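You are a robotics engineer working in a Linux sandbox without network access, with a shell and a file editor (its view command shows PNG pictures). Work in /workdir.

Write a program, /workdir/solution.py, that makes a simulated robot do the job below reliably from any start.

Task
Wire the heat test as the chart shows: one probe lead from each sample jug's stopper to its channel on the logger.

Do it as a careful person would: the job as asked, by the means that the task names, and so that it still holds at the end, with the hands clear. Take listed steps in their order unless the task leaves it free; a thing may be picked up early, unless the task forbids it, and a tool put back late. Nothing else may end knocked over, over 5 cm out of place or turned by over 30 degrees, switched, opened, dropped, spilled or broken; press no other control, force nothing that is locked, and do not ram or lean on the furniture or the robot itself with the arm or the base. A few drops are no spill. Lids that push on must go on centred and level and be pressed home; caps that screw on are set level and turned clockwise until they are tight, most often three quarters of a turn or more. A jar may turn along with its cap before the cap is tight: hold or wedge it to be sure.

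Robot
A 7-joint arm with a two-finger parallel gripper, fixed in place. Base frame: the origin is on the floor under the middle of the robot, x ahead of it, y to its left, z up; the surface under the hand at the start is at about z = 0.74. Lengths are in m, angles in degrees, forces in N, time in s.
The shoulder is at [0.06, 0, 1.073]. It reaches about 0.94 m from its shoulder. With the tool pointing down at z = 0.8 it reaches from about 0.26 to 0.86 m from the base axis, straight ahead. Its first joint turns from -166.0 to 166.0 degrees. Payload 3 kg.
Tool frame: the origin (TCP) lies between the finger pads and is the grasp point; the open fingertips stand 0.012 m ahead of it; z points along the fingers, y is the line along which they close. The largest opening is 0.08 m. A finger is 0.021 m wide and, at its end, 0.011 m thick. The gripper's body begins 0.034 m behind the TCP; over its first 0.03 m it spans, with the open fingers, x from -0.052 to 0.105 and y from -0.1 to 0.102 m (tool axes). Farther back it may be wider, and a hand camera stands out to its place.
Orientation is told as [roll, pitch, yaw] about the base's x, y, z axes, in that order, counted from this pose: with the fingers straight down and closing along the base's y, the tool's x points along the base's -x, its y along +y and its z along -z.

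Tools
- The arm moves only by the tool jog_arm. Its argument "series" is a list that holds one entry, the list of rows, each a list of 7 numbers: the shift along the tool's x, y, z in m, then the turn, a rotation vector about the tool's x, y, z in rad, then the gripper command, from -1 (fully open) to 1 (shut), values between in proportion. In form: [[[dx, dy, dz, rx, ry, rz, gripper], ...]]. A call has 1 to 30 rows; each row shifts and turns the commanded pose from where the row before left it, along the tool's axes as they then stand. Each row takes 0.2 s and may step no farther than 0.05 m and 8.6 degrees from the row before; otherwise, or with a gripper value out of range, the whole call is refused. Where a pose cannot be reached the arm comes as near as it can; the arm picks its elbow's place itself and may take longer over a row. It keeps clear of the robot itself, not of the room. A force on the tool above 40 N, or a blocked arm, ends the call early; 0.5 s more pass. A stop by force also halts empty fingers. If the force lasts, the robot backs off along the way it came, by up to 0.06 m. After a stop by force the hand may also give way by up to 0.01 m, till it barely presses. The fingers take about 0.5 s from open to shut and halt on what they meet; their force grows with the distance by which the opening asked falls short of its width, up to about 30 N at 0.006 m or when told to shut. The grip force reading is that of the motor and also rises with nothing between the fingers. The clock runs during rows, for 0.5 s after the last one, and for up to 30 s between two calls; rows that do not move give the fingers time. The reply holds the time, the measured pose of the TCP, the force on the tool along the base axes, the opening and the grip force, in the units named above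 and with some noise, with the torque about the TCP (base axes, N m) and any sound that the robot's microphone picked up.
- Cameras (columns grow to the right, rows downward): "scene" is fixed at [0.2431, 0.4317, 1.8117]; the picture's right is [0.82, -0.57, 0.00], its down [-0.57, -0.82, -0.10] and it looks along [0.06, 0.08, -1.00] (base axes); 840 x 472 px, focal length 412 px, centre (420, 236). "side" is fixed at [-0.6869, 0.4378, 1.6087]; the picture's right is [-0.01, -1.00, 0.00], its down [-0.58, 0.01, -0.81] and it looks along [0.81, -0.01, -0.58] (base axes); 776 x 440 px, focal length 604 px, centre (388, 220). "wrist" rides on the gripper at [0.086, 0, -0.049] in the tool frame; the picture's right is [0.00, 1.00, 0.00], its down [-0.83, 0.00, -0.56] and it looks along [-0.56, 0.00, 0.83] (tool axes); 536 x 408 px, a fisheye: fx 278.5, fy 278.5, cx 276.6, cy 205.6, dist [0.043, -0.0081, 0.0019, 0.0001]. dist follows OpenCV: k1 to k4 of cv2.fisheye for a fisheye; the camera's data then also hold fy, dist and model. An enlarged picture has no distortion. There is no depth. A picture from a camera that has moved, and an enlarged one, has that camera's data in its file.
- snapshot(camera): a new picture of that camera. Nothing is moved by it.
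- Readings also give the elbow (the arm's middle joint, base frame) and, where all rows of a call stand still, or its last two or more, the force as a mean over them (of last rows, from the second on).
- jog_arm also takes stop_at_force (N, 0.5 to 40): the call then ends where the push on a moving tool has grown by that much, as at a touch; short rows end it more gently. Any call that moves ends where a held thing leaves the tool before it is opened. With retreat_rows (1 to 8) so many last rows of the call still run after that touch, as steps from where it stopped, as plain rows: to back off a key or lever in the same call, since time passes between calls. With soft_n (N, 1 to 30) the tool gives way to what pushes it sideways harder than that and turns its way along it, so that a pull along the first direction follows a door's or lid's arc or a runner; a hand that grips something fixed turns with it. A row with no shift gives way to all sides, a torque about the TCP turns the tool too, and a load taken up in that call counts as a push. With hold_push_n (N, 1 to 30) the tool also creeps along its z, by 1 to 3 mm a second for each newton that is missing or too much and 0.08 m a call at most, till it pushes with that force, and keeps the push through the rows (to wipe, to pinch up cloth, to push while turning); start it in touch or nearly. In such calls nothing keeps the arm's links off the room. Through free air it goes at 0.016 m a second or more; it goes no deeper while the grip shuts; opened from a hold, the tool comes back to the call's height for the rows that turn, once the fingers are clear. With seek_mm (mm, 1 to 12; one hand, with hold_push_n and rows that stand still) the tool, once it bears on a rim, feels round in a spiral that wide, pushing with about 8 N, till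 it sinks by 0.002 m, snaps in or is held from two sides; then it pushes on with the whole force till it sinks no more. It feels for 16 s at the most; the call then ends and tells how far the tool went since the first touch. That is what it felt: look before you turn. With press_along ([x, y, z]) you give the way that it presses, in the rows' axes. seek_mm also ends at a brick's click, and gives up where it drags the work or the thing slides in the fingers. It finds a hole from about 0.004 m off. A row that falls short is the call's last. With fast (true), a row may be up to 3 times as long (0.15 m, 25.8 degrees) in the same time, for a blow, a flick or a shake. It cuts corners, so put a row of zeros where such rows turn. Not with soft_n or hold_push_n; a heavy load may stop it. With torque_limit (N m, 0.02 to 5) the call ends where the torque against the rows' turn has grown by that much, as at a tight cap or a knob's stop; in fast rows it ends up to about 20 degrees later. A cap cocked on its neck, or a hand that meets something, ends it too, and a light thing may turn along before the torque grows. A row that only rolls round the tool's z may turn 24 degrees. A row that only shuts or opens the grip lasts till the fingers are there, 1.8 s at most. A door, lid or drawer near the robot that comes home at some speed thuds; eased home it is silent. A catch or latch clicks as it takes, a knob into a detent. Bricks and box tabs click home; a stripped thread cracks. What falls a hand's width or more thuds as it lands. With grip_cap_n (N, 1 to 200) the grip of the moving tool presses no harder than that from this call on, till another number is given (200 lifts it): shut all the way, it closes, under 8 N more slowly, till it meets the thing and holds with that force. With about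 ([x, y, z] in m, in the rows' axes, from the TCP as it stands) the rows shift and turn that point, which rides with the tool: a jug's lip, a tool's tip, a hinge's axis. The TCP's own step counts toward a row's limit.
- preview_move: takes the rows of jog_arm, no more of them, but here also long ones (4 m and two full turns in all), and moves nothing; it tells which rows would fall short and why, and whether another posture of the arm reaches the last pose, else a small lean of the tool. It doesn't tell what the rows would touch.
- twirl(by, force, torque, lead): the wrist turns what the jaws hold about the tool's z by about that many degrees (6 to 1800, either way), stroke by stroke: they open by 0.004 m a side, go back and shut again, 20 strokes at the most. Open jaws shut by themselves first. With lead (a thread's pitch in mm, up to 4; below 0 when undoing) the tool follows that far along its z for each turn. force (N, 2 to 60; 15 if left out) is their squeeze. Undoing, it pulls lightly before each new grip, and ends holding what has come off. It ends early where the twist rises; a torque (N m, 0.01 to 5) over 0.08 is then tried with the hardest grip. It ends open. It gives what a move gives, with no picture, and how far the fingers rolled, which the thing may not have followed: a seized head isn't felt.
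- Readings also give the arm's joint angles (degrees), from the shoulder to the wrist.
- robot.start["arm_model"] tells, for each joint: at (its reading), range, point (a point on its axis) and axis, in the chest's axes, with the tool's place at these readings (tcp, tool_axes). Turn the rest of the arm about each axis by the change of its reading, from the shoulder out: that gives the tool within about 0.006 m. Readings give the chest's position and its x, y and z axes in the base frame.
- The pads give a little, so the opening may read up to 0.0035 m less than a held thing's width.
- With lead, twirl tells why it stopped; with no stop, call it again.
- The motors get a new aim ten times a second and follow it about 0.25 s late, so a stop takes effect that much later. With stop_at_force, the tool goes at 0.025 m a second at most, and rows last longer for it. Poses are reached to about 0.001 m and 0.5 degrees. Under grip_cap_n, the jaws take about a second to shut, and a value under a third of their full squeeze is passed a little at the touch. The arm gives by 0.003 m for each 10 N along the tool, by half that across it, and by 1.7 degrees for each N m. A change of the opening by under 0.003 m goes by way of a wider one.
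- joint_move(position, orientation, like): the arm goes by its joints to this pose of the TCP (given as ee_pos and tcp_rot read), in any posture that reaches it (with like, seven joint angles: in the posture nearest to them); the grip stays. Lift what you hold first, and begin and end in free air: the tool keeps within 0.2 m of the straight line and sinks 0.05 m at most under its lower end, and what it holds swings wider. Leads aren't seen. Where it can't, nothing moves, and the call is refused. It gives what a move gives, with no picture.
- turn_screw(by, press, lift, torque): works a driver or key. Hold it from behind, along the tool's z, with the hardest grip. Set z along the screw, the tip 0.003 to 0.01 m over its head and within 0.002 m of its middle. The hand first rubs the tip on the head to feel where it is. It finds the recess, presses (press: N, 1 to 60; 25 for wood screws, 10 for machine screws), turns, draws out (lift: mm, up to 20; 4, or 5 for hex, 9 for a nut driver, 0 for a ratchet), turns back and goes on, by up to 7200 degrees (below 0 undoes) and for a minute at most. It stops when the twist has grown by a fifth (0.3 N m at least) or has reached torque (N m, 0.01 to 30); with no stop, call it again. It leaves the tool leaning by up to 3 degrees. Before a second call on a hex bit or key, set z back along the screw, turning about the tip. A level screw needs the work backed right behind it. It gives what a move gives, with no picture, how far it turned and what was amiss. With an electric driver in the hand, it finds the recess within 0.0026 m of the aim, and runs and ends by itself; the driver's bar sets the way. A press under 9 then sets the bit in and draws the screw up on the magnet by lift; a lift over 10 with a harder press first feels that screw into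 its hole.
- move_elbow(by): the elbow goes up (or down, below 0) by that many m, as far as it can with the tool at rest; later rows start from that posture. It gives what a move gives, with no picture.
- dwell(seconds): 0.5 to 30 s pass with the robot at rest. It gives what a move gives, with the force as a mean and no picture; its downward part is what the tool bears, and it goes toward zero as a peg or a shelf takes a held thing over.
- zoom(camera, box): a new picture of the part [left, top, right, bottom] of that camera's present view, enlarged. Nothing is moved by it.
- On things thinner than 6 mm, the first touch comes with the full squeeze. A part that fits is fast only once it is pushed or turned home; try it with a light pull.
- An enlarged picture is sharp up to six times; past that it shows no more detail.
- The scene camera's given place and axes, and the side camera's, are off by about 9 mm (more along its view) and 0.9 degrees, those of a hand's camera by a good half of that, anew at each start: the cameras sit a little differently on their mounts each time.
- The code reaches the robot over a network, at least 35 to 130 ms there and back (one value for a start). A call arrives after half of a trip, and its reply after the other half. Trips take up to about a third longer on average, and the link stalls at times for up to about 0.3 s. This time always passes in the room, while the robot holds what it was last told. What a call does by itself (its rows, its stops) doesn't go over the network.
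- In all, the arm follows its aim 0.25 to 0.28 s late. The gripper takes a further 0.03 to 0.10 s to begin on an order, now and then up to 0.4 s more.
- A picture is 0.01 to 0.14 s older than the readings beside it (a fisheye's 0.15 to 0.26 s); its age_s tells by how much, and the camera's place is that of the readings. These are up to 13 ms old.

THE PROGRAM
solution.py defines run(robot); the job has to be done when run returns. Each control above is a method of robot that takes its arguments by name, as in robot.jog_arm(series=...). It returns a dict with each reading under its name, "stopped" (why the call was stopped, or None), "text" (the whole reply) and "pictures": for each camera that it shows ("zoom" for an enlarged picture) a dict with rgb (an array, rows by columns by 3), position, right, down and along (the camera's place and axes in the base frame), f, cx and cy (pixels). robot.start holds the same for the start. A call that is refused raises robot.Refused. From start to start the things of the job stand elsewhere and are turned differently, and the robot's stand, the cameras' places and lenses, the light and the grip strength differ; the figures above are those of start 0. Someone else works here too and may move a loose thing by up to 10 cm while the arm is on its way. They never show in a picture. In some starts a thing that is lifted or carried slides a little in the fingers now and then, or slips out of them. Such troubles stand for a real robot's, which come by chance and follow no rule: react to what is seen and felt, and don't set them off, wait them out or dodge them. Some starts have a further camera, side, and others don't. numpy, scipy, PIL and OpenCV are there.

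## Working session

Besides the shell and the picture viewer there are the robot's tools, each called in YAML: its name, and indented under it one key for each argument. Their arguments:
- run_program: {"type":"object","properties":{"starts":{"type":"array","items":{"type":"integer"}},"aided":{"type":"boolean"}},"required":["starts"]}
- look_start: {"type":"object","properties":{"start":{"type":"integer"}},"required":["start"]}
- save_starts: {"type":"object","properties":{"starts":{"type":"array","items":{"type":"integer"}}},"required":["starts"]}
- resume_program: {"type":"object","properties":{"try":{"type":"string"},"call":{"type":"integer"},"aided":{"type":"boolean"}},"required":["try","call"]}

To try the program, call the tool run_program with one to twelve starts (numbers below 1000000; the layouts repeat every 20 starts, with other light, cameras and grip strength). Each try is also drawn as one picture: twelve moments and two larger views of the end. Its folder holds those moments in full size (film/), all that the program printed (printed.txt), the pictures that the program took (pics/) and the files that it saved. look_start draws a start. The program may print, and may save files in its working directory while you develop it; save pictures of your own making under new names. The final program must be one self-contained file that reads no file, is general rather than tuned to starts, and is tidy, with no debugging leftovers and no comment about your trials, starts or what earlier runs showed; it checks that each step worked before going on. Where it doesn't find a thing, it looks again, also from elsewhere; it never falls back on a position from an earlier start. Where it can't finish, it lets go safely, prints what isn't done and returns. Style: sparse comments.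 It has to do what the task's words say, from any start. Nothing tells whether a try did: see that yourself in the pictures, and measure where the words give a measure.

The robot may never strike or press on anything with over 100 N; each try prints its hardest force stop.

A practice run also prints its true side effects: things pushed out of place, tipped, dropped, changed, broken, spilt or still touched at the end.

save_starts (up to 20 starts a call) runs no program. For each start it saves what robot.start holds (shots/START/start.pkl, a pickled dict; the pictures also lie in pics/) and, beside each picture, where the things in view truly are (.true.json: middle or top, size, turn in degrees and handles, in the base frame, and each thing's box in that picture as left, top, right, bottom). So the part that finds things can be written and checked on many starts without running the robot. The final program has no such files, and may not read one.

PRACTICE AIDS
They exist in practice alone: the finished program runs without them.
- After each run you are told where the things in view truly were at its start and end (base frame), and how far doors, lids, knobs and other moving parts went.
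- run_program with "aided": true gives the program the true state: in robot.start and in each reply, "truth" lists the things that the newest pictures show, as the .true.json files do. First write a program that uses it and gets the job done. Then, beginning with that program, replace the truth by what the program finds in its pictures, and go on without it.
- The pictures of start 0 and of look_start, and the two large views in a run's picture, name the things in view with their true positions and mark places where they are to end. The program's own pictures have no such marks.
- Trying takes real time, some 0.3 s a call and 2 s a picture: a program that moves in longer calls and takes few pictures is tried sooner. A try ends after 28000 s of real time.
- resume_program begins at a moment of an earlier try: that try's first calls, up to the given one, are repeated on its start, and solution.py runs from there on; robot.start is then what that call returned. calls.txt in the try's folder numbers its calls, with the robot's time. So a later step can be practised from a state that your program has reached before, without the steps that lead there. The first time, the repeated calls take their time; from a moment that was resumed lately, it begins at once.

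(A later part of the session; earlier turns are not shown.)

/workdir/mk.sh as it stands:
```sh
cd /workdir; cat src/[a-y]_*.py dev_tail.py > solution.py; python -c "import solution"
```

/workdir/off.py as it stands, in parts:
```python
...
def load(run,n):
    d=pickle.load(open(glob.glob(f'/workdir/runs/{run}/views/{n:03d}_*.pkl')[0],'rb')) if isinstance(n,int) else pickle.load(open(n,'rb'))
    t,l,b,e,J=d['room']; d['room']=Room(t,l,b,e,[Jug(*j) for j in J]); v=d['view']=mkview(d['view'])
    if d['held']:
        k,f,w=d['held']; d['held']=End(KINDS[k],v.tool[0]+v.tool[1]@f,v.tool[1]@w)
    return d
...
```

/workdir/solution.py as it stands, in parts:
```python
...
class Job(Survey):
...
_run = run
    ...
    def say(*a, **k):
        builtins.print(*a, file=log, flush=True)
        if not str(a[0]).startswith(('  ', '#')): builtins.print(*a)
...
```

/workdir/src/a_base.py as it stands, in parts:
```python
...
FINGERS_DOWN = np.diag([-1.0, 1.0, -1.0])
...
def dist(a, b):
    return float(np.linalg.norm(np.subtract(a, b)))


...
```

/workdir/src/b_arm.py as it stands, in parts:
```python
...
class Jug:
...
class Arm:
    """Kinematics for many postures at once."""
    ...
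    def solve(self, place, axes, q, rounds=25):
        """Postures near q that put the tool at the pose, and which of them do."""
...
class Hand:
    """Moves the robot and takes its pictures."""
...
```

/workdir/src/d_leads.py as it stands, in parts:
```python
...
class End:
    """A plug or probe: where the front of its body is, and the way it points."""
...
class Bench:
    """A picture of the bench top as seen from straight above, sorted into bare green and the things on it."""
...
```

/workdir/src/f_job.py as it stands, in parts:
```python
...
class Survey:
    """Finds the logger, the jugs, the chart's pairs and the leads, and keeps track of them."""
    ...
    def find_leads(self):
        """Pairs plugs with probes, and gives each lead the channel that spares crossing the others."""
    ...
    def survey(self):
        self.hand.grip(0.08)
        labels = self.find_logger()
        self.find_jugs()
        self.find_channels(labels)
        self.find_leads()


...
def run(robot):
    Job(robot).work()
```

run_program:
  starts: [0,1,3,4,5,7,9,12]

```text
start 0: the program crashed; ended at 66 s after 56 calls; force stops 0; side effects: none; picture: runs/018_start0/film.png
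truly, at the start (base frame, m): probe lead middle [0.082, 0.586, 0.743]; temperature probe middle [0.221, 0.435, 0.746], turned 49.0 degrees; jack plug middle [0.239, 0.486, 0.746], turned 49.0 degrees; probe lead middle [0.07, 0.678, 0.743]; temperature probe middle [0.236, 0.57, 0.746], turned 51.0 degrees; jack plug middle [0.251, 0.622, 0.746], turned 76.0 degrees; probe lead middle [0.432, 0.225, 0.743]; temperature probe middle [0.255, 0.34, 0.746], turned 52.0 degrees; jack plug middle [0.313, 0.36, 0.746], turned 44.0 degrees; probe lead middle [0.481, 0.247, 0.743]; temperature probe middle [0.378, 0.426, 0.746], turned -157.0 degrees; jack plug middle [0.433, 0.424, 0.746], turned -157.0 degrees; sample jug middle [0.711, 0.349, 0.862], turned -129.0 degrees; sample jug middle [0.594, 0.459, 0.862], turned -135.0 degrees
truly, at the end (base frame, m): probe lead middle [0.082, 0.586, 0.743]; temperature probe middle [0.221, 0.435, 0.746], turned 49.0 degrees; jack plug middle [0.239, 0.486, 0.746], turned 49.0 degrees; probe lead middle [0.07, 0.678, 0.743]; temperature probe middle [0.236, 0.57, 0.746], turned 51.0 degrees; jack plug middle [0.251, 0.622, 0.746], turned 76.0 degrees; probe lead middle [0.432, 0.225, 0.743]; temperature probe middle [0.255, 0.34, 0.746], turned 52.0 degrees; jack plug middle [0.313, 0.36, 0.746], turned 44.0 degrees; probe lead middle [0.481, 0.247, 0.743]; temperature probe middle [0.378, 0.426, 0.746], turned -157.0 degrees; jack plug middle [0.433, 0.424, 0.746], turned -157.0 degrees; sample jug middle [0.594, 0.459, 0.862], turned -135.0 degrees; sample jug middle [0.711, 0.349, 0.862], turned -129.0 degrees; sample jug middle [0.342, 0.71, 0.862], turned -135.0 degrees
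Traceback (most recent call last):
  File "solution.py", line 1753, in run
    try: _run(robot)
         ~~~~^^^^^^^
  File "solution.py", line 1726, in run
    Job(robot).work()
    ~~~~~~~~~~~~~~~^^
  File "solution.py", line 1716, in work
    self.step()
    ~~~~~~~~~^^
  File "solution.py", line 1675, in step
    if self.take(lead, lead.ends[end.kind], pinch):
       ~~~~~~~~~^^^^^^^^^^^^^^^^^^^^^^^^^^^^^^^^^^
  File "solution.py", line 1450, in take
    square = self.close_on(pinch) < 2 * handle.radius + 0.001
             ~~~~~~~~~~~~~^^^^^^^
  File "solution.py", line 1428, in close_on
    print("   pinch", pinch.handle, "raised" * pinch.raised, "open", round(pinch.opening, 3), "dirt", round(pinch.dirt, 2), "lean", round(np.degrees(np.arccos(-pinch.axes[2, 2]))))
                                    ~~~~~~~~~^~~~~~~~~~~~~~
TypeError: can't multiply sequence by non-int of type 'numpy.bool'

start 1: the program crashed; ended at 68 s after 55 calls; force stops 0; side effects: none; picture: runs/018_start1/film.png
truly, at the start (base frame, m): probe lead middle [-0.092, 0.566, 0.705]; temperature probe middle [0.079, 0.476, 0.746], turned -105.0 degrees; jack plug middle [0.075, 0.534, 0.746], turned -104.0 degrees; probe lead middle [0.142, 0.632, 0.742]; temperature probe middle [0.244, 0.484, 0.746], turned -170.0 degrees; jack plug middle [0.29, 0.514, 0.746], turned 146.0 degrees; probe lead middle [0.444, 0.152, 0.742]; temperature probe middle [0.295, 0.292, 0.746], turned -143.0 degrees; jack plug middle [0.346, 0.312, 0.746], turned -148.0 degrees; probe lead middle [0.537, 0.227, 0.742]; temperature probe middle [0.397, 0.34, 0.746], turned -115.0 degrees; jack plug middle [0.43, 0.384, 0.746], turned -126.0 degrees; sample jug middle [0.287, 0.712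, 0.862], turned -139.0 degrees
truly, at the end (base frame, m): probe lead middle [-0.092, 0.566, 0.705]; temperature probe middle [0.079, 0.476, 0.746], turned -105.0 degrees; jack plug middle [0.075, 0.534, 0.746], turned -104.0 degrees; probe lead middle [0.142, 0.632, 0.742]; temperature probe middle [0.244, 0.484, 0.746], turned -170.0 degrees; jack plug middle [0.29, 0.514, 0.746], turned 146.0 degrees; probe lead middle [0.444, 0.152, 0.742]; temperature probe middle [0.295, 0.292, 0.746], turned -143.0 degrees; jack plug middle [0.346, 0.312, 0.746], turned -148.0 degrees; probe lead middle [0.537, 0.227, 0.742]; temperature probe middle [0.397, 0.34, 0.746], turned -115.0 degrees; jack plug middle [0.43, 0.384, 0.746], turned -126.0 degrees; sample jug middle [0.287, 0.712, 0.862], turned -139.0 degrees; sample jug middle [0.526, 0.455, 0.862], turned -135.0 degrees; sample jug middle [0.158, 0.821, 0.862], turned -130.0 degrees; sample jug middle [0.635, 0.336, 0.862], turned -141.0 degrees
Traceback (most recent call last):
  File "solution.py", line 1753, in run
    try: _run(robot)
         ~~~~^^^^^^^
  File "solution.py", line 1726, in run
    Job(robot).work()
    ~~~~~~~~~~~~~~~^^
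  File "solution.py", line 1716, in work
    self.step()
    ~~~~~~~~~^^
  File "solution.py", line 1675, in step
    if self.take(lead, lead.ends[end.kind], pinch):
       ~~~~~~~~~^^^^^^^^^^^^^^^^^^^^^^^^^^^^^^^^^^
  File "solution.py", line 1450, in take
    square = self.close_on(pinch) < 2 * handle.radius + 0.001
             ~~~~~~~~~~~~~^^^^^^^
  File "solution.py", line 1428, in close_on
    print("   pinch", pinch.handle, "raised" * pinch.raised, "open", round(pinch.opening, 3), "dirt", round(pinch.dirt, 2), "lean", round(np.degrees(np.arccos(-pinch.axes[2, 2]))))
                                    ~~~~~~~~~^~~~~~~~~~~~~~
TypeError: can't multiply sequence by non-int of type 'numpy.bool'

start 3: the program crashed; ended at 67 s after 56 calls; force stops 0; side effects: none; picture: runs/018_start3/film.png
truly, at the start (base frame, m): probe lead middle [0.022, 0.595, 0.742]; temperature probe middle [0.125, 0.419, 0.746], turned -144.0 degrees; jack plug middle [0.156, 0.464, 0.746], turned 68.0 degrees; probe lead middle [0.137, 0.665, 0.742]; temperature probe middle [0.263, 0.503, 0.746], turned -136.0 degrees; jack plug middle [0.287, 0.553, 0.746], turned 76.0 degrees; probe lead middle [0.521, 0.17, 0.742]; temperature probe middle [0.34, 0.266, 0.746], turned -127.0 degrees; jack plug middle [0.384, 0.298, 0.746], turned -133.0 degrees; probe lead middle [0.458, 0.289, 0.742]; temperature probe middle [0.275, 0.381, 0.746], turned -126.0 degrees; jack plug middle [0.318, 0.414, 0.746], turned -131.0 degrees; sample jug middle [0.271, 0.71, 0.862], turned -135.0 degrees; sample jug middle [0.165, 0.816, 0.862], turned -135.0 degrees
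truly, at the end (base frame, m): probe lead middle [0.022, 0.595, 0.742]; temperature probe middle [0.125, 0.419, 0.746], turned -144.0 degrees; jack plug middle [0.156, 0.464, 0.746], turned 68.0 degrees; probe lead middle [0.137, 0.665, 0.742]; temperature probe middle [0.263, 0.503, 0.746], turned -136.0 degrees; jack plug middle [0.287, 0.553, 0.746], turned 76.0 degrees; probe lead middle [0.521, 0.17, 0.742]; temperature probe middle [0.34, 0.266, 0.746], turned -127.0 degrees; jack plug middle [0.384, 0.298, 0.746], turned -133.0 degrees; probe lead middle [0.458, 0.289, 0.742]; temperature probe middle [0.275, 0.381, 0.746], turned -126.0 degrees; jack plug middle [0.318, 0.414, 0.746], turned -131.0 degrees; sample jug middle [0.271, 0.71, 0.862], turned -135.0 degrees; sample jug middle [0.526, 0.455, 0.862], turned -135.0 degrees; sample jug middle [0.165, 0.816, 0.862], turned -135.0 degrees; sample jug middle [0.633, 0.333, 0.862], turned -139.0 degrees
Traceback (most recent call last):
  File "solution.py", line 1753, in run
    try: _run(robot)
         ~~~~^^^^^^^
  File "solution.py", line 1726, in run
    Job(robot).work()
    ~~~~~~~~~~~~~~~^^
  File "solution.py", line 1716, in work
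    self.step()
    ~~~~~~~~~^^
  File "solution.py", line 1675, in step
    if self.take(lead, lead.ends[end.kind], pinch):
       ~~~~~~~~~^^^^^^^^^^^^^^^^^^^^^^^^^^^^^^^^^^
  File "solution.py", line 1450, in take
    square = self.close_on(pinch) < 2 * handle.radius + 0.001
             ~~~~~~~~~~~~~^^^^^^^
  File "solution.py", line 1428, in close_on
    print("   pinch", pinch.handle, "raised" * pinch.raised, "open", round(pinch.opening, 3), "dirt", round(pinch.dirt, 2), "lean", round(np.degrees(np.arccos(-pinch.axes[2, 2]))))
                                    ~~~~~~~~~^~~~~~~~~~~~~~
TypeError: can't multiply sequence by non-int of type 'numpy.bool'

start 4: the program crashed; ended at 67 s after 55 calls; force stops 0; side effects: none; picture: runs/018_start4/film.png
truly, at the start (base frame, m): probe lead middle [0.004, 0.618, 0.742]; temperature probe middle [0.138, 0.464, 0.746], turned -133.0 degrees; jack plug middle [0.16, 0.515, 0.746], turned 79.0 degrees; probe lead middle [0.136, 0.612, 0.742]; temperature probe middle [0.256, 0.452, 0.746], turned -144.0 degrees; jack plug middle [0.287, 0.497, 0.746], turned 116.0 degrees; probe lead middle [0.383, 0.126, 0.739]; temperature probe middle [0.257, 0.287, 0.746], turned 30.0 degrees; jack plug middle [0.311, 0.298, 0.746], turned 30.0 degrees; probe lead middle [0.533, 0.24, 0.742]; temperature probe middle [0.392, 0.368, 0.746], turned -127.0 degrees; jack plug middle [0.433, 0.404, 0.746], turned -141.0 degrees; sample jug middle [0.712, 0.271, 0.862], turned -137.0 degrees; sample jug middle [0.595, 0.399, 0.862], turned -129.0 degrees
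truly, at the end (base frame, m): probe lead middle [0.004, 0.618, 0.742]; temperature probe middle [0.138, 0.464, 0.746], turned -133.0 degrees; jack plug middle [0.16, 0.515, 0.746], turned 79.0 degrees; probe lead middle [0.136, 0.612, 0.742]; temperature probe middle [0.256, 0.452, 0.746], turned -144.0 degrees; jack plug middle [0.287, 0.497, 0.746], turned 116.0 degrees; probe lead middle [0.383, 0.126, 0.739]; temperature probe middle [0.257, 0.287, 0.746], turned 30.0 degrees; jack plug middle [0.311, 0.298, 0.746], turned 30.0 degrees; probe lead middle [0.533, 0.24, 0.742]; temperature probe middle [0.392, 0.368, 0.746], turned -127.0 degrees; jack plug middle [0.433, 0.404, 0.746], turned -141.0 degrees; sample jug middle [0.341, 0.634, 0.862], turned -134.0 degrees; sample jug middle [0.2, 0.723, 0.862], turned -135.0 degrees; sample jug middle [0.595, 0.399, 0.862], turned -129.0 degrees
Traceback (most recent call last):
  File "solution.py", line 1753, in run
    try: _run(robot)
         ~~~~^^^^^^^
  File "solution.py", line 1726, in run
    Job(robot).work()
    ~~~~~~~~~~~~~~~^^
  File "solution.py", line 1716, in work
    self.step()
    ~~~~~~~~~^^
  File "solution.py", line 1675, in step
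    if self.take(lead, lead.ends[end.kind], pinch):
       ~~~~~~~~~^^^^^^^^^^^^^^^^^^^^^^^^^^^^^^^^^^
  File "solution.py", line 1450, in take
    square = self.close_on(pinch) < 2 * handle.radius + 0.001
             ~~~~~~~~~~~~~^^^^^^^
  File "solution.py", line 1428, in close_on
    print("   pinch", pinch.handle, "raised" * pinch.raised, "open", round(pinch.opening, 3), "dirt", round(pinch.dirt, 2), "lean", round(np.degrees(np.arccos(-pinch.axes[2, 2]))))
                                    ~~~~~~~~~^~~~~~~~~~~~~~
TypeError: can't multiply sequence by non-int of type 'numpy.bool'

start 5: the program crashed; ended at 67 s after 56 calls; force stops 0; side effects: none; picture: runs/018_start5/film.png
truly, at the start (base frame, m): probe lead middle [0.011, 0.677, 0.742]; temperature probe middle [0.14, 0.519, 0.746], turned -135.0 degrees; jack plug middle [0.163, 0.568, 0.746], turned 63.0 degrees; probe lead middle [0.131, 0.634, 0.742]; temperature probe middle [0.243, 0.496, 0.746], turned -167.0 degrees; jack plug middle [0.287, 0.529, 0.746], turned 118.0 degrees; probe lead middle [0.474, 0.141, 0.742]; temperature probe middle [0.301, 0.25, 0.746], turned -131.0 degrees; jack plug middle [0.348, 0.279, 0.746], turned -137.0 degrees; probe lead middle [0.504, 0.275, 0.742]; temperature probe middle [0.328, 0.378, 0.746], turned -130.0 degrees; jack plug middle [0.373, 0.409, 0.746], turned -135.0 degrees
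truly, at the end (base frame, m): probe lead middle [0.011, 0.677, 0.742]; temperature probe middle [0.14, 0.519, 0.746], turned -135.0 degrees; jack plug middle [0.163, 0.568, 0.746], turned 63.0 degrees; probe lead middle [0.131, 0.634, 0.742]; temperature probe middle [0.243, 0.496, 0.746], turned -167.0 degrees; jack plug middle [0.287, 0.529, 0.746], turned 118.0 degrees; probe lead middle [0.474, 0.141, 0.742]; temperature probe middle [0.301, 0.25, 0.746], turned -131.0 degrees; jack plug middle [0.348, 0.279, 0.746], turned -137.0 degrees; probe lead middle [0.504, 0.275, 0.742]; temperature probe middle [0.328, 0.378, 0.746], turned -130.0 degrees; jack plug middle [0.373, 0.409, 0.746], turned -135.0 degrees; sample jug middle [0.271, 0.71, 0.862], turned -135.0 degrees; sample jug middle [0.522, 0.458, 0.862], turned -136.0 degrees; sample jug middle [0.168, 0.829, 0.862], turned -133.0 degrees; sample jug middle [0.653, 0.364, 0.862], turned -136.0 degrees
Traceback (most recent call last):
  File "solution.py", line 1753, in run
    try: _run(robot)
         ~~~~^^^^^^^
  File "solution.py", line 1726, in run
    Job(robot).work()
    ~~~~~~~~~~~~~~~^^
  File "solution.py", line 1716, in work
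    self.step()
    ~~~~~~~~~^^
  File "solution.py", line 1675, in step
    if self.take(lead, lead.ends[end.kind], pinch):
       ~~~~~~~~~^^^^^^^^^^^^^^^^^^^^^^^^^^^^^^^^^^
  File "solution.py", line 1450, in take
    square = self.close_on(pinch) < 2 * handle.radius + 0.001
             ~~~~~~~~~~~~~^^^^^^^
  File "solution.py", line 1428, in close_on
    print("   pinch", pinch.handle, "raised" * pinch.raised, "open", round(pinch.opening, 3), "dirt", round(pinch.dirt, 2), "lean", round(np.degrees(np.arccos(-pinch.axes[2, 2]))))
                                    ~~~~~~~~~^~~~~~~~~~~~~~
TypeError: can't multiply sequence by non-int of type 'numpy.bool'

start 7: the program crashed; ended at 62 s after 53 calls; force stops 0; side effects: none; picture: runs/018_start7/film.png
truly, at the start (base frame, m): probe lead middle [0.043, 0.546, 0.742]; temperature probe middle [0.18, 0.394, 0.746], turned -132.0 degrees; jack plug middle [0.201, 0.445, 0.746], turned 80.0 degrees; probe lead middle [0.23, 0.514, 0.742]; temperature probe middle [0.31, 0.344, 0.746], turned -172.0 degrees; jack plug middle [0.358, 0.371, 0.746], turned 152.0 degrees; probe lead middle [0.482, 0.07, 0.742]; temperature probe middle [0.322, 0.197, 0.746], turned -138.0 degrees; jack plug middle [0.371, 0.221, 0.746], turned -143.0 degrees; probe lead middle [0.598, 0.164, 0.742]; temperature probe middle [0.428, 0.278, 0.746], turned -133.0 degrees; jack plug middle [0.476, 0.306, 0.746], turned -138.0 degrees; sample jug middle [0.632, 0.349, 0.862], turned -135.0 degrees; sample jug middle [0.377, 0.604, 0.862], turned -135.0 degrees; sample jug middle [0.74, 0.225, 0.862], turned -138.0 degrees
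truly, at the end (base frame, m): probe lead middle [0.043, 0.546, 0.742]; temperature probe middle [0.18, 0.394, 0.746], turned -132.0 degrees; jack plug middle [0.201, 0.445, 0.746], turned 80.0 degrees; probe lead middle [0.23, 0.514, 0.742]; temperature probe middle [0.31, 0.344, 0.746], turned -172.0 degrees; jack plug middle [0.358, 0.371, 0.746], turned 152.0 degrees; probe lead middle [0.482, 0.07, 0.742]; temperature probe middle [0.322, 0.197, 0.746], turned -138.0 degrees; jack plug middle [0.371, 0.221, 0.746], turned -143.0 degrees; probe lead middle [0.598, 0.164, 0.742]; temperature probe middle [0.428, 0.278, 0.746], turned -133.0 degrees; jack plug middle [0.476, 0.306, 0.746], turned -138.0 degrees; sample jug middle [0.377, 0.604, 0.862], turned -135.0 degrees; sample jug middle [0.632, 0.349, 0.862], turned -135.0 degrees; sample jug middle [0.268, 0.717, 0.862], turned -131.0 degrees; sample jug middle [0.74, 0.225, 0.862], turned -138.0 degrees
Traceback (most recent call last):
  File "solution.py", line 1753, in run
    try: _run(robot)
         ~~~~^^^^^^^
  File "solution.py", line 1726, in run
    Job(robot).work()
    ~~~~~~~~~~~~~~~^^
  File "solution.py", line 1716, in work
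    self.step()
    ~~~~~~~~~^^
  File "solution.py", line 1675, in step
    if self.take(lead, lead.ends[end.kind], pinch):
       ~~~~~~~~~^^^^^^^^^^^^^^^^^^^^^^^^^^^^^^^^^^
  File "solution.py", line 1450, in take
    square = self.close_on(pinch) < 2 * handle.radius + 0.001
             ~~~~~~~~~~~~~^^^^^^^
  File "solution.py", line 1428, in close_on
    print("   pinch", pinch.handle, "raised" * pinch.raised, "open", round(pinch.opening, 3), "dirt", round(pinch.dirt, 2), "lean", round(np.degrees(np.arccos(-pinch.axes[2, 2]))))
                                    ~~~~~~~~~^~~~~~~~~~~~~~
TypeError: can't multiply sequence by non-int of type 'numpy.bool'

start 9: the program crashed; ended at 63 s after 53 calls; force stops 0; side effects: none; picture: runs/018_start9/film.png
truly, at the start (base frame, m): probe lead middle [0.128, 0.567, 0.743]; temperature probe middle [0.205, 0.384, 0.746], turned 37.0 degrees; jack plug middle [0.243, 0.416, 0.746], turned 25.0 degrees; probe lead middle [0.09, 0.635, 0.743]; temperature probe middle [0.235, 0.489, 0.746], turned -131.0 degrees; jack plug middle [0.249, 0.542, 0.746], turned -134.0 degrees; probe lead middle [0.514, 0.145, 0.744]; temperature probe middle [0.337, 0.25, 0.746], turned -120.0 degrees; jack plug middle [0.385, 0.278, 0.746], turned -113.0 degrees; probe lead middle [0.439, 0.179, 0.742]; temperature probe middle [0.32, 0.352, 0.746], turned -180.0 degrees; jack plug middle [0.379, 0.348, 0.746], turned -151.0 degrees; sample jug middle [0.195, 0.781, 0.862], turned -135.0 degrees; sample jug middle [0.307, 0.675, 0.862], turned -135.0 degrees
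truly, at the end (base frame, m): probe lead middle [0.128, 0.567, 0.743]; temperature probe middle [0.205, 0.384, 0.746], turned 37.0 degrees; jack plug middle [0.243, 0.416, 0.746], turned 25.0 degrees; probe lead middle [0.09, 0.635, 0.743]; temperature probe middle [0.235, 0.489, 0.746], turned -131.0 degrees; jack plug middle [0.249, 0.542, 0.746], turned -134.0 degrees; probe lead middle [0.514, 0.145, 0.744]; temperature probe middle [0.337, 0.25, 0.746], turned -120.0 degrees; jack plug middle [0.385, 0.278, 0.746], turned -113.0 degrees; probe lead middle [0.439, 0.179, 0.742]; temperature probe middle [0.32, 0.352, 0.746], turned -180.0 degrees; jack plug middle [0.379, 0.348, 0.746], turned -151.0 degrees; sample jug middle [0.561, 0.42, 0.862], turned -135.0 degrees; sample jug middle [0.667, 0.314, 0.862], turned -135.0 degrees; sample jug middle [0.307, 0.675, 0.862], turned -135.0 degrees
Traceback (most recent call last):
  File "solution.py", line 1753, in run
    try: _run(robot)
         ~~~~^^^^^^^
  File "solution.py", line 1726, in run
    Job(robot).work()
    ~~~~~~~~~~~~~~~^^
  File "solution.py", line 1716, in work
    self.step()
    ~~~~~~~~~^^
  File "solution.py", line 1675, in step
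    if self.take(lead, lead.ends[end.kind], pinch):
       ~~~~~~~~~^^^^^^^^^^^^^^^^^^^^^^^^^^^^^^^^^^
  File "solution.py", line 1450, in take
    square = self.close_on(pinch) < 2 * handle.radius + 0.001
             ~~~~~~~~~~~~~^^^^^^^
  File "solution.py", line 1428, in close_on
    print("   pinch", pinch.handle, "raised" * pinch.raised, "open", round(pinch.opening, 3), "dirt", round(pinch.dirt, 2), "lean", round(np.degrees(np.arccos(-pinch.axes[2, 2]))))
                                    ~~~~~~~~~^~~~~~~~~~~~~~
TypeError: can't multiply sequence by non-int of type 'numpy.bool'

start 12: the program crashed; ended at 69 s after 56 calls; force stops 0; side effects: none; picture: runs/018_start12/film.png
truly, at the start (base frame, m): probe lead middle [0.012, 0.547, 0.742]; temperature probe middle [0.176, 0.425, 0.746], turned -121.0 degrees; jack plug middle [0.187, 0.479, 0.746], turned 93.0 degrees; probe lead middle [0.164, 0.602, 0.742]; temperature probe middle [0.281, 0.457, 0.746], turned -160.0 degrees; jack plug middle [0.321, 0.494, 0.746], turned 128.0 degrees; probe lead middle [0.374, 0.109, 0.715]; temperature probe middle [0.271, 0.278, 0.746], turned 20.0 degrees; jack plug middle [0.327, 0.278, 0.746], turned 19.0 degrees; probe lead middle [0.555, 0.21, 0.742]; temperature probe middle [0.405, 0.32, 0.746], turned -117.0 degrees; jack plug middle [0.439, 0.363, 0.746], turned -132.0 degrees; sample jug middle [0.597, 0.385, 0.862], turned -135.0 degrees; sample jug middle [0.713, 0.273, 0.862], turned -136.0 degrees
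truly, at the end (base frame, m): probe lead middle [0.012, 0.547, 0.742]; temperature probe middle [0.176, 0.425, 0.746], turned -121.0 degrees; jack plug middle [0.187, 0.479, 0.746], turned 93.0 degrees; probe lead middle [0.164, 0.602, 0.742]; temperature probe middle [0.281, 0.457, 0.746], turned -160.0 degrees; jack plug middle [0.321, 0.494, 0.746], turned 128.0 degrees; probe lead middle [0.374, 0.109, 0.715]; temperature probe middle [0.271, 0.278, 0.746], turned 20.0 degrees; jack plug middle [0.327, 0.278, 0.746], turned 19.0 degrees; probe lead middle [0.555, 0.21, 0.742]; temperature probe middle [0.405, 0.32, 0.746], turned -117.0 degrees; jack plug middle [0.439, 0.363, 0.746], turned -132.0 degrees; sample jug middle [0.597, 0.385, 0.862], turned -135.0 degrees; sample jug middle [0.713, 0.273, 0.862], turned -136.0 degrees; sample jug middle [0.342, 0.639, 0.862], turned -135.0 degrees; sample jug middle [0.223, 0.741, 0.862], turned -133.0 degrees
Traceback (most recent call last):
  File "solution.py", line 1753, in run
    try: _run(robot)
         ~~~~^^^^^^^
  File "solution.py", line 1726, in run
    Job(robot).work()
    ~~~~~~~~~~~~~~~^^
  File "solution.py", line 1716, in work
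    self.step()
    ~~~~~~~~~^^
  File "solution.py", line 1675, in step
    if self.take(lead, lead.ends[end.kind], pinch):
       ~~~~~~~~~^^^^^^^^^^^^^^^^^^^^^^^^^^^^^^^^^^
  File "solution.py", line 1450, in take
    square = self.close_on(pinch) < 2 * handle.radius + 0.001
             ~~~~~~~~~~~~~^^^^^^^
  File "solution.py", line 1428, in close_on
    print("   pinch", pinch.handle, "raised" * pinch.raised, "open", round(pinch.opening, 3), "dirt", round(pinch.dirt, 2), "lean", round(np.degrees(np.arccos(-pinch.axes[2, 2]))))
                                    ~~~~~~~~~^~~~~~~~~~~~~~
TypeError: can't multiply sequence by non-int of type 'numpy.bool'
```

```bash
cd /workdir; sed -i 's/"raised" \* pinch.raised/"raised" if pinch.raised else ""/; s/print("   pinch", pinch.handle,/print("   pinch", "firm" if pinch.handle.firm else (round(pinch.handle.along * 1000), pinch.handle.radius),/' src/f_job.py
python - <<'E'
p='/workdir/dev_tail.py'; s=open(p).read()
s=s.replace("""    try: _run(robot)
""","""    try: _run(robot)
    except Exception as e:
        import traceback
        say('   ' + traceback.format_exc()); say('CRASH', repr(e)[:150])
""")
open(p,'w').write(s)
E
cat > mock.py <<'E'
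# kinematic stand-in: only to shake Python errors out of the rarely used paths
import sys,random,builtins,traceback,collections
from off import *
import off
G=off.__dict__; D=pickle.load(open('ends.pkl','rb'))
class Fake:
    class Refused(Exception): pass
    def __init__(s,n):
        s.start=pickle.load(open(f'shots/{n}/start.pkl','rb')); s.arm=Arm(s.start); s.q=np.radians(s.start['joint angles'])
        s.p=np.array(s.start['ee_pos']); s.R=Rotation.from_euler('xyz',s.start['tcp_rot'],degrees=True).as_matrix()@FINGERS_DOWN; s.w=.08; s.t=0
    def r(s,stop=None,heard=None):
        s.t+=1; s.q=s.arm.solve(s.p,s.R,s.q)[0][0]
        return {'time':s.t,'ee_pos':s.p.tolist(),'tcp_rot':Rotation.from_matrix(s.R@FINGERS_DOWN).as_euler('xyz',degrees=True).tolist(),'ft_force':list(np.random.normal(0,1.5,3)),'moment':[0,0,0],'grip_width':s.w,'joint angles':np.degrees(s.q).tolist(),'stopped':stop,'heard':heard,'pictures':{}}
    def jog_arm(s,series,**o):
        assert 1<=len(series[0])<=30; json.dumps([series,o]); stop=None
        for row in series[0]:
            assert np.linalg.norm(row[:3])<=.05 and np.linalg.norm(row[3:6])<=.15 and -1<=row[6]<=1,row
            s.p=s.p+s.R@row[:3]; s.R=s.R@Rotation.from_rotvec(row[3:6]).as_matrix(); w=(1-row[6])*.04
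            if w>0: s.w=w
            elif s.w>.013 and s.w!=.028: s.w=random.choice([.0107]*12+[0,.028,.0035])
            if 'stop_at_force' in o and (random.random()<.02 or s.p[2]<.7555): stop='asked'; break
        return s.r(stop,'snap' if o.get('stop_at_force',0)>15 and random.random()<.35 else None)
    def joint_move(s,position,orientation,like):
        s.p=np.array(position); s.R=Rotation.from_euler('xyz',orientation,degrees=True).as_matrix()@FINGERS_DOWN; s.q=np.radians(like)
        if s.w<.013 and random.random()<.02: s.w=0; return s.r('left the tool')
        return s.r()
    def dwell(s,seconds): return s.r()
n=int(sys.argv[1]); random.seed(int(sys.argv[2])); V,room0,d=survey(n); (t,l,b,e,J),E,a=D[n]
def fake_survey(self):
    r=self.room; r.table,r.logger,r.back=t,l,b; r.jugs=[Jug(h,np.ones(3),i) for i,h in enumerate(J)]; self.find_leads()
Survey.survey=fake_survey
Hand.picture=lambda self,*a:V['top0']
G['locate_stoppers']=lambda v,around,room,w,*a:[h for h in J if w>.5 or dist(h,around)<.03 and random.random()<.9]
G['held_end']=lambda v,g,*a:g if random.random()<.95 else None
G['sight_socket']=lambda v,s,r:s if random.random()<.9 else None
_sg=G['seat_gap']; G['seat_gap']=lambda v,h:(_sg(v,h),random.choice([0,0,0,.006,None]))[1]
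_ends=Bench.ends; cache={}
def ends(self,k):
    if k not in cache: cache[k]=_ends(self,k)
    return [End(k,x.front,x.way,x.score) for x in cache[k]][:3 if lose[0] else 9]
Bench.ends=ends; lose=[0]
_tr=Survey.track
def track(self): lose[0]=random.random()<.15; r=_tr(self); return [] if random.random()<.15 else r
Survey.track=track
_p=G['pinches']; G['pinches']=lambda *a:[] if random.random()<.12 else _p(*a)
said=collections.Counter(); G['print']=lambda *a,**k:said.update([' '.join(str(x) for x in a[:2] if isinstance(x,(str,Exception))).strip()[:50]])
t0=time.time(); run(Fake(n)); builtins.print(dict(said),round(time.time()-t0))
E
(python mock.py 1 1 2>&1 | tail -8) & (python mock.py 9 2 2>&1 | tail -8); wait
```

```text
{'#': 26, 'pinch': 16, 'down': 26, 'closed': 23, 'refit': 22, 'skew': 19, 'laid at': 8, 'pinch firm': 11, 'moved plug': 2, '!! no room to take the plug': 2, 'recover': 12, "!! the hand can't get down to the bench": 3, 'socket': 3, 'peck': 7, 'ease': 18, 'push': 11, '!! the end sits badly in the fingers': 2, 'heard snap': 4, '!! the hand met something on its way down': 1, '!! the fingers missed the lead': 2, '!! no room to take the probe': 1, 'moved probe': 2, "!! the stopper isn't where it was": 1, 'seat plug': 6, 'seat probe': 4, 'undone': 1} 139
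{'#': 28, 'refit': 24, 'skew': 23, 'pinch': 16, 'down': 29, 'closed': 27, 'laid at': 10, 'moved plug': 9, '!! the fingers missed the lead': 3, 'recover': 8, 'pinch firm': 13, '!! no room to take the plug': 1, "!! the hand can't get down to the bench": 2, 'socket': 3, 'peck': 7, 'ease': 17, 'push': 11, 'heard snap': 5, "!! the stopper isn't where it was": 2, 'seat plug': 6, 'STANDS OUT plug': 1, 'seat probe': 8, 'STANDS OUT probe': 1, 'undone': 1} 188
```

```bash
cd /workdir; sh mk.sh
```

```text
(no output)
```

run_program:
  starts: [0,1,3,5,7,9]

```text
start 0: the program ran to its end; ended at 829 s after 603 calls; force stops 0; side effects: none; picture: runs/019_start0/film.png
truly, at the start (base frame, m): probe lead middle [0.082, 0.586, 0.743]; temperature probe middle [0.221, 0.435, 0.746], turned 49.0 degrees; jack plug middle [0.239, 0.486, 0.746], turned 49.0 degrees; probe lead middle [0.07, 0.678, 0.743]; temperature probe middle [0.236, 0.57, 0.746], turned 51.0 degrees; jack plug middle [0.251, 0.622, 0.746], turned 76.0 degrees; probe lead middle [0.432, 0.225, 0.743]; temperature probe middle [0.255, 0.34, 0.746], turned 52.0 degrees; jack plug middle [0.313, 0.36, 0.746], turned 44.0 degrees; probe lead middle [0.481, 0.247, 0.743]; temperature probe middle [0.378, 0.426, 0.746], turned -157.0 degrees; jack plug middle [0.433, 0.424, 0.746], turned -157.0 degrees; sample jug middle [0.711, 0.349, 0.862], turned -129.0 degrees; sample jug middle [0.594, 0.459, 0.862], turned -135.0 degrees
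truly, at the end (base frame, m): probe lead middle [0.293, 0.654, 0.892]; temperature probe middle [0.192, 0.791, 0.982], turned -127.0 degrees; jack plug middle [0.402, 0.544, 0.776], turned -48.0 degrees; probe lead middle [0.417, 0.523, 0.919]; temperature probe middle [0.58, 0.446, 0.982], turned -144.0 degrees; jack plug middle [0.373, 0.571, 0.776], turned 137.0 degrees; probe lead middle [0.573, 0.365, 0.841]; temperature probe middle [0.699, 0.334, 0.982], turned 55.0 degrees; jack plug middle [0.431, 0.515, 0.776], turned 134.0 degrees; probe lead middle [0.326, 0.586, 0.838]; temperature probe middle [0.329, 0.696, 0.982], turned 36.0 degrees; jack plug middle [0.459, 0.487, 0.776], turned 133.0 degrees; sample jug middle [0.594, 0.459, 0.862], turned -135.0 degrees; sample jug middle [0.342, 0.71, 0.862], turned -135.0 degrees
!! the hand can't get down to the bench
!! the end sits badly in the fingers
undone []

start 1: the program ran to its end; ended at 1198 s after 875 calls; force stops 0; side effects: none; picture: runs/019_start1/film.png
truly, at the start (base frame, m): probe lead middle [-0.092, 0.566, 0.705]; temperature probe middle [0.079, 0.476, 0.746], turned -105.0 degrees; jack plug middle [0.075, 0.534, 0.746], turned -104.0 degrees; probe lead middle [0.142, 0.632, 0.742]; temperature probe middle [0.244, 0.484, 0.746], turned -170.0 degrees; jack plug middle [0.29, 0.514, 0.746], turned 146.0 degrees; probe lead middle [0.444, 0.152, 0.742]; temperature probe middle [0.295, 0.292, 0.746], turned -143.0 degrees; jack plug middle [0.346, 0.312, 0.746], turned -148.0 degrees; probe lead middle [0.537, 0.227, 0.742]; temperature probe middle [0.397, 0.34, 0.746], turned -115.0 degrees; jack plug middle [0.43, 0.384, 0.746], turned -126.0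 degrees; sample jug middle [0.287, 0.712, 0.862], turned -139.0 degrees
truly, at the end (base frame, m): probe lead middle [0.204, 0.695, 0.845]; temperature probe middle [0.145, 0.806, 0.982], turned -120.0 degrees; jack plug middle [0.331, 0.544, 0.776], turned -45.0 degrees; probe lead middle [0.383, 0.449, 0.844]; temperature probe middle [0.512, 0.442, 0.982], turned -139.0 degrees; jack plug middle [0.303, 0.572, 0.776], turned -45.0 degrees; probe lead middle [0.498, 0.374, 0.838]; temperature probe middle [0.62, 0.324, 0.982], turned 37.0 degrees; jack plug middle [0.36, 0.515, 0.776], turned -41.0 degrees; probe lead middle [0.266, 0.555, 0.875]; temperature probe middle [0.273, 0.699, 0.982], turned 24.0 degrees; jack plug middle [0.388, 0.487, 0.776], turned 42.0 degrees; sample jug middle [0.287, 0.712, 0.862], turned -139.0 degrees; sample jug middle [0.526, 0.455, 0.862], turned -135.0 degrees
!! no room to take the plug
!! no room to take the plug
!! the probe doesn't go in
undone []

start 3: the program ran to its end; ended at 814 s after 601 calls; force stops 0; side effects: none; picture: runs/019_start3/film.png
truly, at the start (base frame, m): probe lead middle [0.022, 0.595, 0.742]; temperature probe middle [0.125, 0.419, 0.746], turned -144.0 degrees; jack plug middle [0.156, 0.464, 0.746], turned 68.0 degrees; probe lead middle [0.137, 0.665, 0.742]; temperature probe middle [0.263, 0.503, 0.746], turned -136.0 degrees; jack plug middle [0.287, 0.553, 0.746], turned 76.0 degrees; probe lead middle [0.521, 0.17, 0.742]; temperature probe middle [0.34, 0.266, 0.746], turned -127.0 degrees; jack plug middle [0.384, 0.298, 0.746], turned -133.0 degrees; probe lead middle [0.458, 0.289, 0.742]; temperature probe middle [0.275, 0.381, 0.746],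 turned -126.0 degrees; jack plug middle [0.318, 0.414, 0.746], turned -131.0 degrees; sample jug middle [0.271, 0.71, 0.862], turned -135.0 degrees; sample jug middle [0.165, 0.816, 0.862], turned -135.0 degrees
truly, at the end (base frame, m): probe lead middle [0.202, 0.687, 0.841]; temperature probe middle [0.152, 0.803, 0.982], turned -128.0 degrees; jack plug middle [0.332, 0.544, 0.776], turned -50.0 degrees; probe lead middle [0.392, 0.44, 0.837]; temperature probe middle [0.513, 0.442, 0.983], turned -144.0 degrees; jack plug middle [0.303, 0.572, 0.776], turned -47.0 degrees; probe lead middle [0.263, 0.579, 0.842]; temperature probe middle [0.258, 0.696, 0.982], turned 49.0 degrees; jack plug middle [0.388, 0.487, 0.776], turned -44.0 degrees; probe lead middle [0.503, 0.38, 0.835]; temperature probe middle [0.619, 0.321, 0.982], turned 53.0 degrees; jack plug middle [0.36, 0.515, 0.776], turned -44.0 degrees; sample jug middle [0.526, 0.455, 0.862], turned -135.0 degrees; sample jug middle [0.271, 0.71, 0.862], turned -135.0 degrees
undone []

start 5: the program ran to its end; ended at 901 s after 669 calls; force stops 0; side effects: none; picture: runs/019_start5/film.png
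truly, at the start (base frame, m): probe lead middle [0.011, 0.677, 0.742]; temperature probe middle [0.14, 0.519, 0.746], turned -135.0 degrees; jack plug middle [0.163, 0.568, 0.746], turned 63.0 degrees; probe lead middle [0.131, 0.634, 0.742]; temperature probe middle [0.243, 0.496, 0.746], turned -167.0 degrees; jack plug middle [0.287, 0.529, 0.746], turned 118.0 degrees; probe lead middle [0.474, 0.141, 0.742]; temperature probe middle [0.301, 0.25, 0.746], turned -131.0 degrees; jack plug middle [0.348, 0.279, 0.746], turned -137.0 degrees; probe lead middle [0.504, 0.275, 0.742]; temperature probe middle [0.328, 0.378, 0.746], turned -130.0 degrees; jack plug middle [0.373, 0.409, 0.746], turned -135.0 degrees
truly, at the end (base frame, m): probe lead middle [0.205, 0.696, 0.843]; temperature probe middle [0.155, 0.816, 0.982], turned -137.0 degrees; jack plug middle [0.331, 0.544, 0.776], turned -48.0 degrees; probe lead middle [0.405, 0.435, 0.834]; temperature probe middle [0.509, 0.445, 0.982], turned -138.0 degrees; jack plug middle [0.303, 0.572, 0.776], turned 137.0 degrees; probe lead middle [0.488, 0.424, 0.849]; temperature probe middle [0.639, 0.351, 0.982], turned 71.0 degrees; jack plug middle [0.36, 0.516, 0.776], turned 140.0 degrees; probe lead middle [0.369, 0.56, 0.889]; temperature probe middle [0.258, 0.697, 0.982], turned 46.0 degrees; jack plug middle [0.388, 0.487, 0.776], turned 133.0 degrees; sample jug middle [0.522, 0.458, 0.862], turned -136.0 degrees; sample jug middle [0.271, 0.71, 0.862], turned -135.0 degrees
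undone []

start 7: the program ran to its end; ended at 668 s after 486 calls; force stops 0; side effects: none; picture: runs/019_start7/film.png
truly, at the start (base frame, m): probe lead middle [0.043, 0.546, 0.742]; temperature probe middle [0.18, 0.394, 0.746], turned -132.0 degrees; jack plug middle [0.201, 0.445, 0.746], turned 80.0 degrees; probe lead middle [0.23, 0.514, 0.742]; temperature probe middle [0.31, 0.344, 0.746], turned -172.0 degrees; jack plug middle [0.358, 0.371, 0.746], turned 152.0 degrees; probe lead middle [0.482, 0.07, 0.742]; temperature probe middle [0.322, 0.197, 0.746], turned -138.0 degrees; jack plug middle [0.371, 0.221, 0.746], turned -143.0 degrees; probe lead middle [0.598, 0.164, 0.742]; temperature probe middle [0.428, 0.278, 0.746], turned -133.0 degrees; jack plug middle [0.476, 0.306, 0.746], turned -138.0 degrees; sample jug middle [0.632, 0.349, 0.862], turned -135.0 degrees; sample jug middle [0.377, 0.604, 0.862], turned -135.0 degrees; sample jug middle [0.74, 0.225, 0.862], turned -138.0 degrees
truly, at the end (base frame, m): probe lead middle [0.309, 0.585, 0.838]; temperature probe middle [0.255, 0.703, 0.982], turned -145.0 degrees; jack plug middle [0.438, 0.438, 0.776], turned 137.0 degrees; probe lead middle [0.5, 0.334, 0.842]; temperature probe middle [0.619, 0.336, 0.982], turned -144.0 degrees; jack plug middle [0.409, 0.466, 0.776], turned 137.0 degrees; probe lead middle [0.62, 0.278, 0.839]; temperature probe middle [0.726, 0.212, 0.982], turned 40.0 degrees; jack plug middle [0.466, 0.409, 0.776], turned 133.0 degrees; probe lead middle [0.372, 0.47, 0.842]; temperature probe middle [0.364, 0.59, 0.982], turned 39.0 degrees; jack plug middle [0.494, 0.381, 0.776], turned -42.0 degrees; sample jug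 middle [0.632, 0.349, 0.862], turned -135.0 degrees; sample jug middle [0.378, 0.604, 0.862], turned -135.0 degrees
undone []

start 9: the program ran to its end; ended at 832 s after 613 calls; force stops 1, the hardest at 40 N; side effects: none; picture: runs/019_start9/film.png
truly, at the start (base frame, m): probe lead middle [0.128, 0.567, 0.743]; temperature probe middle [0.205, 0.384, 0.746], turned 37.0 degrees; jack plug middle [0.243, 0.416, 0.746], turned 25.0 degrees; probe lead middle [0.09, 0.635, 0.743]; temperature probe middle [0.235, 0.489, 0.746], turned -131.0 degrees; jack plug middle [0.249, 0.542, 0.746], turned -134.0 degrees; probe lead middle [0.514, 0.145, 0.744]; temperature probe middle [0.337, 0.25, 0.746], turned -120.0 degrees; jack plug middle [0.385, 0.278, 0.746], turned -113.0 degrees; probe lead middle [0.439, 0.179, 0.742]; temperature probe middle [0.32, 0.352, 0.746], turned -180.0 degrees; jack plug middle [0.379, 0.348, 0.746], turned -151.0 degrees; sample jug middle [0.195, 0.781, 0.862], turned -135.0 degrees; sample jug middle [0.307, 0.675, 0.862], turned -135.0 degrees
truly, at the end (base frame, m): probe lead middle [0.26, 0.596, 0.893]; temperature probe middle [0.182, 0.767, 0.982], turned -140.0 degrees; jack plug middle [0.367, 0.509, 0.776], turned 136.0 degrees; probe lead middle [0.368, 0.501, 0.918]; temperature probe middle [0.548, 0.407, 0.982], turned -162.0 degrees; jack plug middle [0.339, 0.537, 0.776], turned -46.0 degrees; probe lead middle [0.289, 0.515, 0.859]; temperature probe middle [0.293, 0.661, 0.982], turned 53.0 degrees; jack plug middle [0.423, 0.452, 0.776], turned 132.0 degrees; probe lead middle [0.523, 0.378, 0.847]; temperature probe middle [0.654, 0.301, 0.982], turned 53.0 degrees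; jack plug middle [0.395, 0.48, 0.776], turned 131.0 degrees; sample jug middle [0.561, 0.42, 0.862], turned -135.0 degrees; sample jug middle [0.307, 0.675, 0.862], turned -135.0 degrees
undone []
```

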